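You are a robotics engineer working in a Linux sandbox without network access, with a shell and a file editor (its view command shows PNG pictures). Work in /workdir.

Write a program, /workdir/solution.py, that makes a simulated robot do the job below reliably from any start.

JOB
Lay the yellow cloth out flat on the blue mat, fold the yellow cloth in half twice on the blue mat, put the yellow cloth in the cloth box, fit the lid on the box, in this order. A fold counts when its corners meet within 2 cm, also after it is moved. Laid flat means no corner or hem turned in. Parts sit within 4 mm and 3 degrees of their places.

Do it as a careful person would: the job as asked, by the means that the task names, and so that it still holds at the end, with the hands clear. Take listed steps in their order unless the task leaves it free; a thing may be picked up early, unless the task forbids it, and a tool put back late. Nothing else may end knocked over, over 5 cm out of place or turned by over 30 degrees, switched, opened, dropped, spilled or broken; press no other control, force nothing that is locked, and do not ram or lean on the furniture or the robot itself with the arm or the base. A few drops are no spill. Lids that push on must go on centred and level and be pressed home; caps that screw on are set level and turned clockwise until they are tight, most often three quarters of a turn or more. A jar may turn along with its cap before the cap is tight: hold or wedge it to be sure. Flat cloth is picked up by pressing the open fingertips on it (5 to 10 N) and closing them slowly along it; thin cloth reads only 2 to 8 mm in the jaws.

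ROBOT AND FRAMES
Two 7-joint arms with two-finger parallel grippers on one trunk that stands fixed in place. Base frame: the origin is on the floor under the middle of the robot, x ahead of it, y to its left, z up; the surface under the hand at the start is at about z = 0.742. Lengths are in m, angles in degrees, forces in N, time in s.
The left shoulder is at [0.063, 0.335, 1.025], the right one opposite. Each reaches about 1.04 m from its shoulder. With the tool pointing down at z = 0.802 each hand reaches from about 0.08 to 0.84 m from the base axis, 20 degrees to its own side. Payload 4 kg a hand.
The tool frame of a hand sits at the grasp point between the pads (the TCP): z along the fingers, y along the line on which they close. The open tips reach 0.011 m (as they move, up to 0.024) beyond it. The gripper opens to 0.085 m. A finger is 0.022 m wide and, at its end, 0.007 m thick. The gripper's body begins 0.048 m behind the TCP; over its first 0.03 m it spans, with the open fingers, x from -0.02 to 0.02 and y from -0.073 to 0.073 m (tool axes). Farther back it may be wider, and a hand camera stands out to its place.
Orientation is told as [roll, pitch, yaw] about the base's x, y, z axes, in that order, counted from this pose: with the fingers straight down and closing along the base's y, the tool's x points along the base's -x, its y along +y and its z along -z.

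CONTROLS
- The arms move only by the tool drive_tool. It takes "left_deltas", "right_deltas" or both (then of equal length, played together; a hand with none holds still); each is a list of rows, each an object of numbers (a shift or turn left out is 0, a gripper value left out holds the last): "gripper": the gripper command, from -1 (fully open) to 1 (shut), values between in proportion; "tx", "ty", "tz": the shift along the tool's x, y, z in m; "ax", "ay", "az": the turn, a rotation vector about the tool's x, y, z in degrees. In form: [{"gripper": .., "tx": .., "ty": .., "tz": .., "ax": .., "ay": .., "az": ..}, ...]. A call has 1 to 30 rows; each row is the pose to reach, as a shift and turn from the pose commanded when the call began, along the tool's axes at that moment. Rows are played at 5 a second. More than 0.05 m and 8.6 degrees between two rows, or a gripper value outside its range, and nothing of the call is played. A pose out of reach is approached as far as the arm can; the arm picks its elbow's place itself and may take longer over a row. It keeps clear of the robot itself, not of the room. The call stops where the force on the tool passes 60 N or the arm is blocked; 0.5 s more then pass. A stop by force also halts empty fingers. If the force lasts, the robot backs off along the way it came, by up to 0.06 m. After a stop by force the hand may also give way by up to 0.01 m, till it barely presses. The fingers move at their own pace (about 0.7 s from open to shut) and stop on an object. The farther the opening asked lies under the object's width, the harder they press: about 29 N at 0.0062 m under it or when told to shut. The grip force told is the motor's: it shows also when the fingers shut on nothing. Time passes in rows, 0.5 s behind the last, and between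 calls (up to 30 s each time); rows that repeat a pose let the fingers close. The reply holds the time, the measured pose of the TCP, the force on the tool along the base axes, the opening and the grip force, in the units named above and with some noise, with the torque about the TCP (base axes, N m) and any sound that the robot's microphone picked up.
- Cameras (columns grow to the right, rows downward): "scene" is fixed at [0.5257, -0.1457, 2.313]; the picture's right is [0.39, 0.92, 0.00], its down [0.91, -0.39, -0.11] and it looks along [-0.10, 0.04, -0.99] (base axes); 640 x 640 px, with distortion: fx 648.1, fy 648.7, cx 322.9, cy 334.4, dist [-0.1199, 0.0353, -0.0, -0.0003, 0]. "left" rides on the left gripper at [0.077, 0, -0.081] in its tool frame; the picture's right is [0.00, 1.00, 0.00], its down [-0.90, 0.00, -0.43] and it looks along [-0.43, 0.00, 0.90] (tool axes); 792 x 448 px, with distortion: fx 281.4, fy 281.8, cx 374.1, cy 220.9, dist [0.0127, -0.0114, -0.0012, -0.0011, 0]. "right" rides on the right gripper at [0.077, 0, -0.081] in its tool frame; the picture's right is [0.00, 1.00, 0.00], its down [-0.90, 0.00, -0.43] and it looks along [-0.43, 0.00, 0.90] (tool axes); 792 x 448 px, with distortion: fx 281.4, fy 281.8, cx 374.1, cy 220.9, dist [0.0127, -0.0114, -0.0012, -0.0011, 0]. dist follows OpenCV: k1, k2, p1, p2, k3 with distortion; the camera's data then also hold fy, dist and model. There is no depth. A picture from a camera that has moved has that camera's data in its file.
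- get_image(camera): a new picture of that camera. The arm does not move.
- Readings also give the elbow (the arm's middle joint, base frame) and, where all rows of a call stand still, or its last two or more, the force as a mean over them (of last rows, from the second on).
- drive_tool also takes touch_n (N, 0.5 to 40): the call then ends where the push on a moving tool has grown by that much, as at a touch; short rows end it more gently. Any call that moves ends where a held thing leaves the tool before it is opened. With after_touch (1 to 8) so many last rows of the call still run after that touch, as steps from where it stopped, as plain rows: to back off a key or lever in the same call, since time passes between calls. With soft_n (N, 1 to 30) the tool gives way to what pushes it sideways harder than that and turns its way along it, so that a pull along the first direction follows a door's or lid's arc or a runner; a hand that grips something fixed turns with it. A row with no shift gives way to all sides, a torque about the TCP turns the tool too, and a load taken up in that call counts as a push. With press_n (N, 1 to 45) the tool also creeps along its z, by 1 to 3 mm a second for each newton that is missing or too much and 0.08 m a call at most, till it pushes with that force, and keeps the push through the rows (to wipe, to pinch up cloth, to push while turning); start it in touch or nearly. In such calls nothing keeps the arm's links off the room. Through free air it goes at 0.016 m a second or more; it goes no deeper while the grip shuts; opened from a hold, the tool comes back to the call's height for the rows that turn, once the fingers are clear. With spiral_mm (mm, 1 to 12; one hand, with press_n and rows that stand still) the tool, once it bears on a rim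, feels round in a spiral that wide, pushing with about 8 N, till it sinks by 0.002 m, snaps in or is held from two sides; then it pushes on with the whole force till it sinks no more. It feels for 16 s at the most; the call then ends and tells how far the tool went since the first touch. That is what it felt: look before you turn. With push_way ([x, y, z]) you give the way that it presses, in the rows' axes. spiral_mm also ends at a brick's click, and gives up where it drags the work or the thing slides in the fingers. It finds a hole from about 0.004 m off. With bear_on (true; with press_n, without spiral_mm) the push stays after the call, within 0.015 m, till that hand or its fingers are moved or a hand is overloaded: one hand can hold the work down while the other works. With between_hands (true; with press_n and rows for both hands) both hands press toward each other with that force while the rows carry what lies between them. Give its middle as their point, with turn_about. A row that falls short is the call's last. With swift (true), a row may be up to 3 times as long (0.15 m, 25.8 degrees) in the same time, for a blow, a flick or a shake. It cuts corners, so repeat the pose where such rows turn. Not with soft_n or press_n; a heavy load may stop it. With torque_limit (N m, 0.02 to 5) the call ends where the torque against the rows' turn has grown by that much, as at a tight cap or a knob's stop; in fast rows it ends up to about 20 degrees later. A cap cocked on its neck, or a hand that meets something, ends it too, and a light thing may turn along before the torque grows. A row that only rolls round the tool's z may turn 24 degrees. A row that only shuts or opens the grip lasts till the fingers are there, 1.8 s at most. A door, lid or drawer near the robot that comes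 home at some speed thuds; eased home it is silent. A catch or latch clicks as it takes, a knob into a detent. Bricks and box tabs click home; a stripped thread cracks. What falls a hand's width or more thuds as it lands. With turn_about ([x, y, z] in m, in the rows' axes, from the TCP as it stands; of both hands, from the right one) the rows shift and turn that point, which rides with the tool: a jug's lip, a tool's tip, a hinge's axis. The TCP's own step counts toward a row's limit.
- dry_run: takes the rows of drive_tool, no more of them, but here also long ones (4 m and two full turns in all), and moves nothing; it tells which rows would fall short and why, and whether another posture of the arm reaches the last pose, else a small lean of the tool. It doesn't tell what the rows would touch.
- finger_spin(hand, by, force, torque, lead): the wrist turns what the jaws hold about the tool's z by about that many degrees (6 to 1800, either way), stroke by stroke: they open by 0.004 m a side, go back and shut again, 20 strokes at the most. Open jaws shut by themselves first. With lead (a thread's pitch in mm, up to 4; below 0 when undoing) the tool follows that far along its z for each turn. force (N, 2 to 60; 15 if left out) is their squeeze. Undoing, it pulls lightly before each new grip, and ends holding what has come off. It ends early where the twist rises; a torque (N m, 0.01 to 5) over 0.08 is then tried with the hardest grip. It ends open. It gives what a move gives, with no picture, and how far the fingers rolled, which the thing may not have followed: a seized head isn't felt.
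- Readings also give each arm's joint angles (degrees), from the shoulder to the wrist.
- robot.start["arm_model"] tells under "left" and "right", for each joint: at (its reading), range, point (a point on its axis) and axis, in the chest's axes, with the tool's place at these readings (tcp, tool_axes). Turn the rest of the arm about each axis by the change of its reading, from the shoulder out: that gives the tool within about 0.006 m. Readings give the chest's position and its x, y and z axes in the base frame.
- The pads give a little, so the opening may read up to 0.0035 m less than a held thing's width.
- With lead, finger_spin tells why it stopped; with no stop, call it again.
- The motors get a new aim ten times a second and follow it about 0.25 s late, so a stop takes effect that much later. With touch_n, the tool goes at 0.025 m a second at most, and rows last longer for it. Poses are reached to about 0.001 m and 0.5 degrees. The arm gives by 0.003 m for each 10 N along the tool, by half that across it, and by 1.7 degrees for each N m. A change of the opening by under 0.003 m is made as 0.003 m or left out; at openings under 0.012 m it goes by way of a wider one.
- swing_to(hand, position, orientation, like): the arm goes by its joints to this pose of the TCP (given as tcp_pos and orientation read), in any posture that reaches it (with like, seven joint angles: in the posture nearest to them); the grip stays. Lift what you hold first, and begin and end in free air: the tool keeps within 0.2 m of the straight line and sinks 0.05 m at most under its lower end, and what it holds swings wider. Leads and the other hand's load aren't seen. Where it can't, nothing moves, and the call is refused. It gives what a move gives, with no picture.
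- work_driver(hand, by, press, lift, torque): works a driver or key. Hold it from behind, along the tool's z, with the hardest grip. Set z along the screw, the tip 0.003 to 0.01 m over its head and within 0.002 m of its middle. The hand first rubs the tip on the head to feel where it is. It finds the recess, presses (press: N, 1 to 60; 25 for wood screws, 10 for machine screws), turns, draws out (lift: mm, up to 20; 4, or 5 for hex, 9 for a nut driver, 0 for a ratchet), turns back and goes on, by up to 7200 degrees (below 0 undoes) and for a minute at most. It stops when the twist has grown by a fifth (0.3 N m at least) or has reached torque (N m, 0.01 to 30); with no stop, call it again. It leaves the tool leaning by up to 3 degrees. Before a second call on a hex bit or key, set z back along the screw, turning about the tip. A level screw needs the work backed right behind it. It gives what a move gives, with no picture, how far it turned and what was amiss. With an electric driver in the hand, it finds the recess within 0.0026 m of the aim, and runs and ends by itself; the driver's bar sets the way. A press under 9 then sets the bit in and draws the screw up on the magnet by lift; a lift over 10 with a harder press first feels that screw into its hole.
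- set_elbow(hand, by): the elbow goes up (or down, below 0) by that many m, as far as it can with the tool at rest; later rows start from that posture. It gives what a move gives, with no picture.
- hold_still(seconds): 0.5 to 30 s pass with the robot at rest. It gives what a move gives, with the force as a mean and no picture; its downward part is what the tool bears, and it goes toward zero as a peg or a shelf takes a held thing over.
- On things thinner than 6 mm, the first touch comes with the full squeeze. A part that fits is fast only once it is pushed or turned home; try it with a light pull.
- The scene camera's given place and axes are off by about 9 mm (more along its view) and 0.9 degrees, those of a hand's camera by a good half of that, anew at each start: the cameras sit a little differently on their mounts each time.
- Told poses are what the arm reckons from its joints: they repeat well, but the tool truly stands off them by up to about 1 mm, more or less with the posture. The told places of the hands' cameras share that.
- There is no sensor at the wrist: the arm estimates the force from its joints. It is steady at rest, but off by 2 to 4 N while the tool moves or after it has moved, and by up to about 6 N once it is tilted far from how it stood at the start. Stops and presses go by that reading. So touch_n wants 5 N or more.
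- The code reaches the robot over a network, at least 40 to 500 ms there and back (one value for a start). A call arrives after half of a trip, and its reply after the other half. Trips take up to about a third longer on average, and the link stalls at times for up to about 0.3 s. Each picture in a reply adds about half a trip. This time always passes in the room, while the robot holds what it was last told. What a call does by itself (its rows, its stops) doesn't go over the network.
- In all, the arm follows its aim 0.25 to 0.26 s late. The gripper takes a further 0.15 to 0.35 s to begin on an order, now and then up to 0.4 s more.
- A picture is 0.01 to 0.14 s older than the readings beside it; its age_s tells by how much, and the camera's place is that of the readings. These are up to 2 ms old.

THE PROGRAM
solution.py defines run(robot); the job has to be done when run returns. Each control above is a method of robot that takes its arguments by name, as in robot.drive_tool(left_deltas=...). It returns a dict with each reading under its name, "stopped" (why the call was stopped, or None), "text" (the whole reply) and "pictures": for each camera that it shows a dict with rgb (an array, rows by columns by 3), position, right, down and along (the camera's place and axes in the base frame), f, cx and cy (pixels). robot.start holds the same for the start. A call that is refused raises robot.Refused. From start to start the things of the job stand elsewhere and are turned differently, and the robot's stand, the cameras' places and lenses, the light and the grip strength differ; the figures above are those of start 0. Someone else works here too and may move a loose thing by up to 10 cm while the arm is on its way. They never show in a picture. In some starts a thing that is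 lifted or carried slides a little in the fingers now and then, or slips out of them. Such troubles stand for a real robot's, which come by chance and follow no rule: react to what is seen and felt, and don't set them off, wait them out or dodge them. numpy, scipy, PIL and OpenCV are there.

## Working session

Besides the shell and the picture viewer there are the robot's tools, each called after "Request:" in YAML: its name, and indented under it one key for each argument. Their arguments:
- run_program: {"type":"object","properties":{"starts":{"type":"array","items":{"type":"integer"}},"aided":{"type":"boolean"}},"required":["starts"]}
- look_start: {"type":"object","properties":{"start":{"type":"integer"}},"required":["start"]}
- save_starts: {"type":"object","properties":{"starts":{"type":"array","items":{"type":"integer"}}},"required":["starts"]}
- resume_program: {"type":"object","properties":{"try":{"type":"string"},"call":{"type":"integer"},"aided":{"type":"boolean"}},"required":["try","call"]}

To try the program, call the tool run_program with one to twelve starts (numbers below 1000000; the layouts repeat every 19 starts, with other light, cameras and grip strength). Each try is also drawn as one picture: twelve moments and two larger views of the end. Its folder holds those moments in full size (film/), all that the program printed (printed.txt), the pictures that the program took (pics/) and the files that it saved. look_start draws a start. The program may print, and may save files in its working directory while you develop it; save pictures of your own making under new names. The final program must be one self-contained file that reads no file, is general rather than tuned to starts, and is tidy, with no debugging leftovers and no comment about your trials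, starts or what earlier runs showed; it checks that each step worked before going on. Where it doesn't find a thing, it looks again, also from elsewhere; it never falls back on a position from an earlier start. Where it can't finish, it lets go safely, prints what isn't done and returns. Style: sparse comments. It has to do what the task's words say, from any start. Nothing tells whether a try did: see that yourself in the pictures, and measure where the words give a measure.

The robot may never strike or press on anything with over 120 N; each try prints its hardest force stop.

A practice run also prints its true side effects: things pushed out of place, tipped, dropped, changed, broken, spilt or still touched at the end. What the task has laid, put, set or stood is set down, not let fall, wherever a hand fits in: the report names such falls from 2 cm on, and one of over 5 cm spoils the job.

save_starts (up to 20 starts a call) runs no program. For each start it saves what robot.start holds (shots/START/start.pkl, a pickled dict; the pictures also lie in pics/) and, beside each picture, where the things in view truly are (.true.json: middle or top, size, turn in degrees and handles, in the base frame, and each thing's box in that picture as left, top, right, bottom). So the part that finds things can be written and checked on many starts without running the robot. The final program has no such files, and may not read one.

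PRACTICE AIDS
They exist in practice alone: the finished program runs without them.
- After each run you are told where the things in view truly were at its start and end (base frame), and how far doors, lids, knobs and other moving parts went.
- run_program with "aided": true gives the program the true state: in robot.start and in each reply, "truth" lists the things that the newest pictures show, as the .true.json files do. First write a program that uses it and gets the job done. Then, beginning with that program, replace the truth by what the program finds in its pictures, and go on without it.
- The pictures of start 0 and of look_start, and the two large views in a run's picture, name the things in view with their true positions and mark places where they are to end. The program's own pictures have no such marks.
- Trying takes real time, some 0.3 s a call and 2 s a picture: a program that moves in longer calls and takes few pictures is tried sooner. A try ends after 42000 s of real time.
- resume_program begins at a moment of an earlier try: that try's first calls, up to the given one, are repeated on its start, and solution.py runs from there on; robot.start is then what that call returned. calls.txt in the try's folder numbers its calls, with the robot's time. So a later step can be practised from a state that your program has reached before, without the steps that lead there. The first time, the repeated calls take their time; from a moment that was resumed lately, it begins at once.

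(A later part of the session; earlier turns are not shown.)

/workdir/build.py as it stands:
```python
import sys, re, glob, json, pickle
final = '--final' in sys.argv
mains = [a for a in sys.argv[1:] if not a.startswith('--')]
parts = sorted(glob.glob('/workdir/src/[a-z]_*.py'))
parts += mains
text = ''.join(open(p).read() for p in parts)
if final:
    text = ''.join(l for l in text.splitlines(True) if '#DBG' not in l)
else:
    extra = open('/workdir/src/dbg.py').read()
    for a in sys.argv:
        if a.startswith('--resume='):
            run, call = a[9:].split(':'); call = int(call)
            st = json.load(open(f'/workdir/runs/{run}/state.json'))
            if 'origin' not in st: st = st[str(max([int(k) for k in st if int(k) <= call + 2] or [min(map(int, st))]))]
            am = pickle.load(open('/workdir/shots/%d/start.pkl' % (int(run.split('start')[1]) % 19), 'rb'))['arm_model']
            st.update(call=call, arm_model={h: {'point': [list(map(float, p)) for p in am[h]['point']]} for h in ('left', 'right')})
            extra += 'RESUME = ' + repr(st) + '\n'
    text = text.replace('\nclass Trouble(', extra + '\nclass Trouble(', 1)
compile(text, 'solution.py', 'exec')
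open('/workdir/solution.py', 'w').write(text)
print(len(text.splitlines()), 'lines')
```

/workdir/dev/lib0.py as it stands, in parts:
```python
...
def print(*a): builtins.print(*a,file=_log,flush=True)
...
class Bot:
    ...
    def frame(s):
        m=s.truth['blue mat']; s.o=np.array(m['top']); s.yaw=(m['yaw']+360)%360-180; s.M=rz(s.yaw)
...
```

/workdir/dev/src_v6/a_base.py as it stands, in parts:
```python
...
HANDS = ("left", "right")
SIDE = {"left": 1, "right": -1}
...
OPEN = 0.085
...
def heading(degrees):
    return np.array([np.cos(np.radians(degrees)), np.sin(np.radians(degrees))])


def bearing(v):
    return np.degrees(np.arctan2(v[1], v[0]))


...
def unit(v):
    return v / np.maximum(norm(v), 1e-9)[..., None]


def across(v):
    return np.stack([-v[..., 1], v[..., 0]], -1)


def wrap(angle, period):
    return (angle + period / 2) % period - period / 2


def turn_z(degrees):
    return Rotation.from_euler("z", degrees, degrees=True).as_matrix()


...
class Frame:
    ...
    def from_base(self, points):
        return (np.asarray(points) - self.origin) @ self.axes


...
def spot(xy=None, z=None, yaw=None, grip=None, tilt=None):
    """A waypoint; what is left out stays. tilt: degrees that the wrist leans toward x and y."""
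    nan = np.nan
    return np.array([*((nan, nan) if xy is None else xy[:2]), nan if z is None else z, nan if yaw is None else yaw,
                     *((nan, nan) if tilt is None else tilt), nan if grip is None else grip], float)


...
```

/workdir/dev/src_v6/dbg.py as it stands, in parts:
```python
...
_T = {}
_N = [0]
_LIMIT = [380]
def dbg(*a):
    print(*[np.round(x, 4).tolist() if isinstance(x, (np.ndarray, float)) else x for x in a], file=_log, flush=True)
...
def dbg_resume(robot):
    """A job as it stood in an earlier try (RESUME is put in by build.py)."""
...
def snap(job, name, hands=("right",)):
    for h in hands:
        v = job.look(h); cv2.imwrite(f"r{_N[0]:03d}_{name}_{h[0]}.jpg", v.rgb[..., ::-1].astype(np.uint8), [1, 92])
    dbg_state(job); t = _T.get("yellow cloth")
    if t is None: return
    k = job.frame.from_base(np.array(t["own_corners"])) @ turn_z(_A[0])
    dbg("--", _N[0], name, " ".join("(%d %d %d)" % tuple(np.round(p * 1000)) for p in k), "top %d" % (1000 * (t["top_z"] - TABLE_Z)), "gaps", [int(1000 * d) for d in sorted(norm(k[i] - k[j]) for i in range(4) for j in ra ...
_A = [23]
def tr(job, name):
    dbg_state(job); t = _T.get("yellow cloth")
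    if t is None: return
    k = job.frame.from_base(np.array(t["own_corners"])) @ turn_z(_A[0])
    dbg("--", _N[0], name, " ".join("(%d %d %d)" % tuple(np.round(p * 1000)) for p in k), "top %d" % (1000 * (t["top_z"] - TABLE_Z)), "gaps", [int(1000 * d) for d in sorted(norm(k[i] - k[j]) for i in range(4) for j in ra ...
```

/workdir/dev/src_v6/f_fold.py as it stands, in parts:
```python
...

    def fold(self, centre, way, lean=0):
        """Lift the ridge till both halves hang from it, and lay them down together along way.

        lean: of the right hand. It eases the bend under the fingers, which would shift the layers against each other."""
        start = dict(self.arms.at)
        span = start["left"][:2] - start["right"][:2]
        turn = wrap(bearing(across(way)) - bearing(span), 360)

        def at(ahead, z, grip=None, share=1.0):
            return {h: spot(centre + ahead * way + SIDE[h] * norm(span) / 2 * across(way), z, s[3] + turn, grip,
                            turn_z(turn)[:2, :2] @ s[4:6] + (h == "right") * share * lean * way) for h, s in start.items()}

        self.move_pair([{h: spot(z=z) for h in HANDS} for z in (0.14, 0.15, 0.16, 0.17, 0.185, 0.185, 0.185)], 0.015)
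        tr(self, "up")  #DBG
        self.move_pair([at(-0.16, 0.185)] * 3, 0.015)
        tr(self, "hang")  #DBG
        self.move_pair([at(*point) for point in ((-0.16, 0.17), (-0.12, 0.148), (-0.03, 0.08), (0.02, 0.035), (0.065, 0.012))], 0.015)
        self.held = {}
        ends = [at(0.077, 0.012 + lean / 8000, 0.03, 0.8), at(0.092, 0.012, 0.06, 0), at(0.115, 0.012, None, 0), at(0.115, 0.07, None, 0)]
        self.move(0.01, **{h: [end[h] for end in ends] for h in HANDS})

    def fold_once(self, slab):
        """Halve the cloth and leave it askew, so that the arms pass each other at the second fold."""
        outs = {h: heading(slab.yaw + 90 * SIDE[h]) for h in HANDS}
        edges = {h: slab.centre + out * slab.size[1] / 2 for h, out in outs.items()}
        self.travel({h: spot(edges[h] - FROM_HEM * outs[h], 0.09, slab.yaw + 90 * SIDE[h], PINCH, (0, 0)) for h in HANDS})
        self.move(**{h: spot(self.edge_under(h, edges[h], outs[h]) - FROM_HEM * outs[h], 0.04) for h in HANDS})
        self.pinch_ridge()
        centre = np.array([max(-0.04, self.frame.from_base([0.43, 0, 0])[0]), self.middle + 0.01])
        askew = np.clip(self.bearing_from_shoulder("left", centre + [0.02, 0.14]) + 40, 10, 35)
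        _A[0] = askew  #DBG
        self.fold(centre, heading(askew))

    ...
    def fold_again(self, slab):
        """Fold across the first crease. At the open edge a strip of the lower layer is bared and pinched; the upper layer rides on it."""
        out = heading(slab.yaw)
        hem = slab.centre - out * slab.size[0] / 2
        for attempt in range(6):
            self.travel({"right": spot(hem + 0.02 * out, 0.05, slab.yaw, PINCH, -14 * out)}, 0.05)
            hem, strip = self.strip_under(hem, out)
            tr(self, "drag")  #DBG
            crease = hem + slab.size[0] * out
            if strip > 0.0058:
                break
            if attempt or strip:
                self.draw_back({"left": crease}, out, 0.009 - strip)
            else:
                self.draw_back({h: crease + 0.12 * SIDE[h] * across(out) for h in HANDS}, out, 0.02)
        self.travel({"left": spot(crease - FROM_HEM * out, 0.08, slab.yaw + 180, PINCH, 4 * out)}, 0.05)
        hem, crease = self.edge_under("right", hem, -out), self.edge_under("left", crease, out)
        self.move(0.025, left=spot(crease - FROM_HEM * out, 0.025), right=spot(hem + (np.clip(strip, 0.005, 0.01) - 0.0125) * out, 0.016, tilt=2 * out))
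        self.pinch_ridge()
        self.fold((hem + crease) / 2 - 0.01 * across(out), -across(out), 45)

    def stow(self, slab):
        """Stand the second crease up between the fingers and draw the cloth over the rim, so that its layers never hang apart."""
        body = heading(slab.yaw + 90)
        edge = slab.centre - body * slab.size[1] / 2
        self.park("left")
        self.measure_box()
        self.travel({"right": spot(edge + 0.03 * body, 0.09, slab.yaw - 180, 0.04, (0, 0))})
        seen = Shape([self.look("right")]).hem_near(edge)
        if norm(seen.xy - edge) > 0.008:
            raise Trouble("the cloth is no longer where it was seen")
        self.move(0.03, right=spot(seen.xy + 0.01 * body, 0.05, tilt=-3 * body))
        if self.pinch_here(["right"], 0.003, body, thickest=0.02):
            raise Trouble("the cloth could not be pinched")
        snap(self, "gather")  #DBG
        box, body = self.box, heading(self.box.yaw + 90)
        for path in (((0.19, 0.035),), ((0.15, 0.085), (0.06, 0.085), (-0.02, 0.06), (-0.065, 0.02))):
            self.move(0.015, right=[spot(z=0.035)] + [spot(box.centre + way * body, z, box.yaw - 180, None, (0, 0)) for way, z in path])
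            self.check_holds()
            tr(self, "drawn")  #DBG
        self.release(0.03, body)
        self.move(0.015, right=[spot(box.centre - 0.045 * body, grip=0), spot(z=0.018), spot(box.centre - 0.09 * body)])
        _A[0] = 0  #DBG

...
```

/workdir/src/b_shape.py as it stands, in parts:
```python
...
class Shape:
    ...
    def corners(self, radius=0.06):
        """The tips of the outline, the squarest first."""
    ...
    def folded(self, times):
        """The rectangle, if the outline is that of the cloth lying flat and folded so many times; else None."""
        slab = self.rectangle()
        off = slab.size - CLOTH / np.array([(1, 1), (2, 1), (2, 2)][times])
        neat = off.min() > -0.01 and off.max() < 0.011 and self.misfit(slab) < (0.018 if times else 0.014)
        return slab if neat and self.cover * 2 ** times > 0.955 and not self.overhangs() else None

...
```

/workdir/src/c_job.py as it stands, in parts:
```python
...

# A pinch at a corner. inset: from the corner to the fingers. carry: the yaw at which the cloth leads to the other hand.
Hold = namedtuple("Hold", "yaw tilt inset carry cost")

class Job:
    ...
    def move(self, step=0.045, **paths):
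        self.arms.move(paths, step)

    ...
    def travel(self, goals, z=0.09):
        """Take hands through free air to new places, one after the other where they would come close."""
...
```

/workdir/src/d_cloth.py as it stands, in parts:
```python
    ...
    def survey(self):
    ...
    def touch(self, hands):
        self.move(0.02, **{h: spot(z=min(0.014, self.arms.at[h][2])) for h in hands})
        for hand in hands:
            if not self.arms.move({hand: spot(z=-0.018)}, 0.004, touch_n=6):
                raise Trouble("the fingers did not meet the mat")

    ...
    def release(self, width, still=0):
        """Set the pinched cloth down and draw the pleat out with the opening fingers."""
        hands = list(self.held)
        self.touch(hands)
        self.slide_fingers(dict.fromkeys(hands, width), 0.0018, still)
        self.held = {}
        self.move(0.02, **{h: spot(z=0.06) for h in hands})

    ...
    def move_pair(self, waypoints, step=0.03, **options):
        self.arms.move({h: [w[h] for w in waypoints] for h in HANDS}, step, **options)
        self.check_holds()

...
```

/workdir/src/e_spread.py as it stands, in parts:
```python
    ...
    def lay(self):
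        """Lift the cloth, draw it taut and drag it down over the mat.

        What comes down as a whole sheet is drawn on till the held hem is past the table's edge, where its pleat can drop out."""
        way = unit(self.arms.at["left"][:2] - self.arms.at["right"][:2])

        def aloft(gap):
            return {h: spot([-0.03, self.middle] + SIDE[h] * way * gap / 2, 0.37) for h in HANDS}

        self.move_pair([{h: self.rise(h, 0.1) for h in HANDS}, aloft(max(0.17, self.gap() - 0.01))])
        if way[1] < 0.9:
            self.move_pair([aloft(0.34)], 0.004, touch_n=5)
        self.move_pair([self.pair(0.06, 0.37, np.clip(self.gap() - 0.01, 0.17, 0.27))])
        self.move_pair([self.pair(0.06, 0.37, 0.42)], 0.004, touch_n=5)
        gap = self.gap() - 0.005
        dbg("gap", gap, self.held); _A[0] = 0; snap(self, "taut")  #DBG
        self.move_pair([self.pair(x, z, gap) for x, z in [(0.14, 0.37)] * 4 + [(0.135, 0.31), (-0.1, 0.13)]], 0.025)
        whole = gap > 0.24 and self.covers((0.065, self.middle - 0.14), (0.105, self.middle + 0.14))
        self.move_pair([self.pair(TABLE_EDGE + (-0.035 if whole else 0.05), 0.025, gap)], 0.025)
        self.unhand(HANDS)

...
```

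View /tmp/a.png

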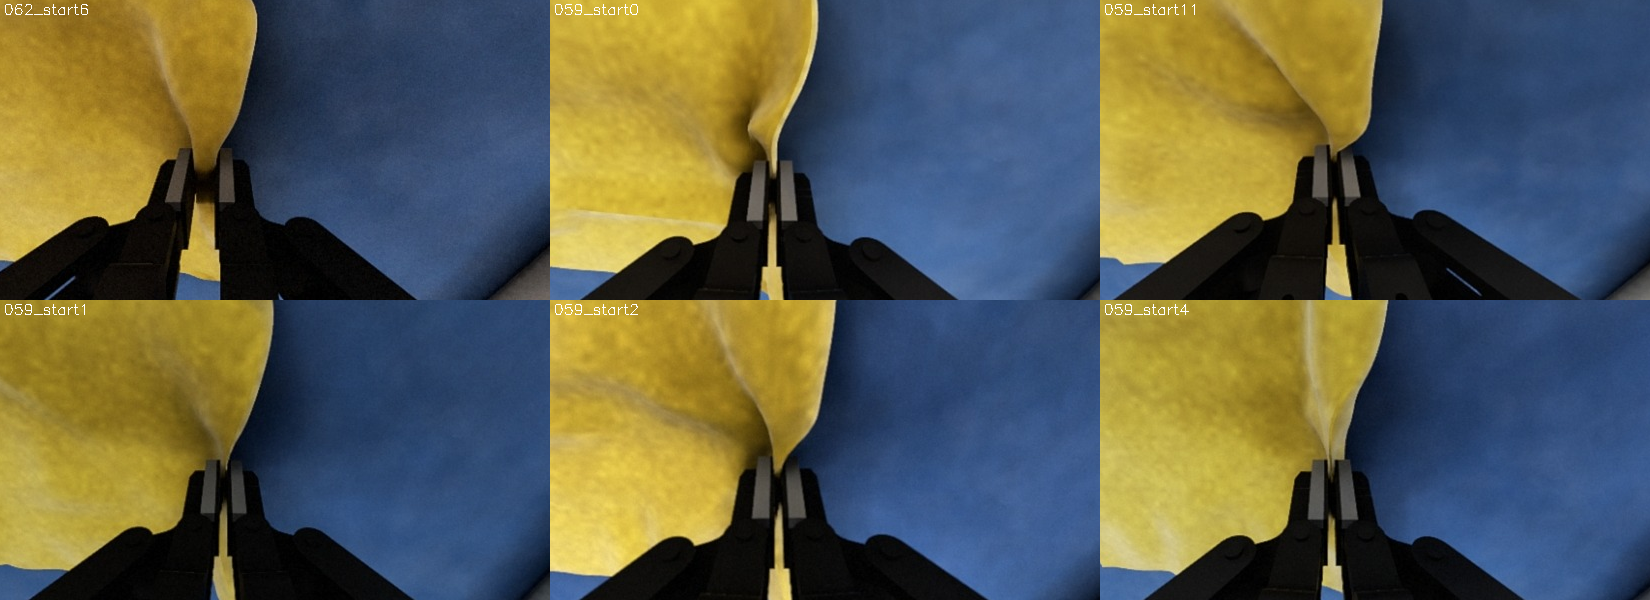

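```bash
cd /workdir && python3 - <<'EOF'
import sys; sys.path.insert(0,'dev'); from ed import *
cut(F,'    def fold(self','    def fold_once','''    def fold(self, centre, way, path):
        """Lift the ridge till both halves hang from it, and lay them down together along way."""
        start = dict(self.arms.at)
        span = start["left"][:2] - start["right"][:2]

        def at(ahead, z, turn, lean, grip):
            turn += wrap(bearing(across(way)) - bearing(span), 360)
            axes = turn_z(turn)[:2, :2]
            return {h: spot(centre + ahead * way + SIDE[h] * axes @ span / 2, z, s[3] + turn, grip,
                            axes @ (s[4:6] - (h == "right") * lean * across(unit(span)))) for h, s in start.items()}

        self.move_pair([{h: spot(z=z) for h in HANDS} for z in (0.14, 0.15, 0.16, 0.17, 0.185, 0.185)], 0.015)
        tr(self, "up")  #DBG
        self.move_pair([at(-0.16, 0.19, 0, 0, 0)] * 5, 0.02)
        tr(self, "hang")  #DBG
        self.move_pair([at(*point) for point in path[:-4]], 0.015)
        _A[0] += path[-1][2]; tr(self, "down")  #DBG
        self.held = {}
        self.move_pair([at(*point) for point in path[-4:]], 0.01)

''')
sub(F,'self.fold(centre, heading(askew))','self.fold(centre, heading(askew), FIRST_LAY)')
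sub(F,'self.fold((hem + crease) / 2 - 0.01 * across(out), -across(out), 45)','self.fold((hem + crease) / 2 - 0.01 * (out + across(out)), -across(out), SECOND_LAY)')
sub(C,'''
# A pinch at a corner.''','''
# How a fold is laid down: ahead, z, turn of both hands, lean of the right one, opening.
# The turn and the lean keep the lower half from lagging behind the upper one.
FIRST_LAY = ((-0.16, 0.17, 0, 0, 0), (-0.12, 0.148, 0, 0, 0), (-0.03, 0.08, 0, 0, 0), (0.02, 0.035, 0, 0, 0), (0.065, 0.012, 0, 0, 0),
             (0.077, 0.012, 0, 0, 0.03), (0.092, 0.012, 0, 0, 0.06), (0.115, 0.012, 0, 0, 0.06), (0.115, 0.07, 0, 0, 0.06))
SECOND_LAY = ((-0.16, 0.172, 0, 0, 0), (-0.12, 0.158, 0, 0, 0), (-0.03, 0.095, -2, 0, 0), (0.02, 0.04, -5, 18, 0), (0.06, 0.016, -8, 38, 0),
              (0.09, 0.012, -11, 42, 0), (0.102, 0.017, -11, 34, 0.03), (0.117, 0.012, -11, 0, 0.06), (0.14, 0.012, -11, 0, 0.06),
              (0.14, 0.07, -11, 0, 0.06))

# A pinch at a corner.''')
cut(F,'        self.release(0.03, body)','        _A[0] = 0','        self.release(0.03)\n        tr(self, "released")  #DBG\n')
sub(F,'(-0.02, 0.06), (-0.065, 0.02))','(-0.025, 0.06), (-0.075, 0.02))')
EOF
cat > dev/x28.py <<'EOF'

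def run(robot):
    job = self = dbg_resume(robot); arms = job.arms; _LIMIT[0] = _N[0] + 90
    try:
        arms.at["right"][3] = wrap(arms.at["right"][3], 360)
        S = {h: a.copy() for h, a in arms.at.items()}
        out = unit(S["left"][:2] - S["right"][:2]); way = -across(out); mid = (S["left"][:2] + S["right"][:2]) / 2; _A[0] = bearing(out)
        self.fold(mid + 0.01 * way, way, SECOND_LAY)
        shape = self.survey()
        self.stow(shape.folded(2))
        c = self.box.corners()[1] + [0.035, -0.035]
        def top():
            self.travel({"right": spot(c + 0.035 * heading(-45), 0.075, -45, OPEN, (0, 0))}, 0.06); snap(self, "top")
        for press in (-0.0005, 0.0005):
            top()
            k = job.frame.from_base(np.array(_T["yellow cloth"]["own_corners"]))[:, :2]
            shift = np.array([k[:, 0].min(), k[:, 1].max()]) - k[3]; dbg("-- shift", shift)
            xy = k[3] + [0.02, -0.02]
            self.move(right=spot(xy, 0.05, grip=0)); self.touch(["right"])
            self.move(0.01, right=[spot(z=arms.at["right"][2] - press), spot(xy + shift), spot(), spot(z=0.05)]); tr(self, "tidied")
        top()
    except Exception:
        dbg(_tb.format_exc()); print(_tb.format_exc()[-60:])
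EOF
python3 build.py dev/x28.py --resume=059_start6:138
```

```text
1539 lines
```

Request:
resume_program:
  try: "059_start6"
  call: 138
  aided: true

```text
start 6: the program ran to its end; ended at 360 s after 38 calls; force stops 0; side effects: none; picture: runs/063_start6/film.png
truly, at the start (base frame, m): yellow cloth middle [0.549, 0.107, 0.761], its own corners [[0.512, 0.133, 0.742], [0.448, 0.062, 0.752], [0.546, 0.023, 0.743], [0.656, 0.195, 0.743]], 29% lying open; blue mat top [0.567, 0.136, 0.742], turned -173.0 degrees; cloth box top [0.56, -0.212, 0.746], turned -83.0 degrees; box lid middle [0.563, 0.466, 0.761], turned 149.0 degrees; cloth box middle [0.56, -0.212, 0.764], turned -83.0 degrees
truly, at the end (base frame, m): yellow cloth middle [0.545, -0.214, 0.749], its own corners [[0.449, -0.146, 0.747], [0.449, -0.139, 0.747], [0.449, -0.142, 0.749], [0.456, -0.142, 0.75]], 25% lying open; blue mat top [0.567, 0.136, 0.742], turned -173.0 degrees; cloth box top [0.56, -0.212, 0.746], turned -83.0 degrees; box lid middle [0.439, 0.555, 0.761], turned -173.0 degrees; cloth box middle [0.56, -0.212, 0.764], turned -83.0 degrees; flanged steel tube middle [0.457, 0.779, 0.77], turned -83.0 degrees; short steel stub middle [0.378, 0.765, 0.758], turned -83.0 degrees; small copper blank middle [0.562, 0.772, 0.77], turned 7.0 degrees; flanged steel tube middle [0.379, 0.84, 0.77], turned -83.0 degrees; bronze bellows middle [0.458, 0.854, 0.777], turned -83.0 degrees; small copper blank middle [0.557, 0.816, 0.77], turned 7.0 degrees; large steel blank middle [0.552, 0.86, 0.777], turned 6.0 degrees
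```

```bash
cd /workdir; grep -E "^-- |Error|Trouble|^GRIP" runs/063_*/log.txt | sed 's/ gaps.*//'; python3 dev/f2.py 063; python3 -c "
import cv2,glob,numpy as np
cv2.imwrite('/tmp/a.png',np.hstack([cv2.imread(f)[60:,130:570] for f in sorted(glob.glob('runs/063_start6/r*'))]))"
```

```text
-- 139 up (-70 63 26) (-79 66 21) (-83 75 24) (-73 71 26) top 201
-- 140 hang (-71 216 32) (-79 222 26) (-83 232 30) (-73 227 32) top 206
-- 141 down (-82 110 1) (-78 131 1) (-83 127 4) (-73 129 3) top 26
GRIP 0 r:2.7/30
-- 156 gather (-81 107 1) (-79 124 1) (-82 118 4) (-72 116 3) top 32
-- 157 drawn (-116 24 1) (-109 36 1) (-114 33 4) (-106 26 3) top 52
-- 158 drawn (-209 -218 5) (-205 -211 5) (-208 -215 7) (-199 -220 8) top 38
-- 162 released (-210 -219 5) (-205 -212 5) (-208 -216 7) (-199 -221 8) top 29
-- 164 top (-127 -275 5) (-125 -268 5) (-127 -271 7) (-117 -274 8) top 29
-- shift [-0.0103, 0.006]
-- 168 tidied (-138 -271 5) (-137 -263 5) (-137 -267 7) (-128 -267 8) top 30
-- 170 top (-138 -271 5) (-137 -263 5) (-137 -267 7) (-128 -267 8) top 30
-- shift [-0.0095, 0.004]
-- 174 tidied (-148 -268 5) (-148 -261 5) (-148 -264 7) (-141 -265 8) top 30
-- 176 top (-148 -268 5) (-148 -261 5) (-148 -264 7) (-141 -265 8) top 30
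6 [145]Q 0(-2 -12 1) 1(0 7 1) 3(6 3 3) 2(-4 2 4) G18
```

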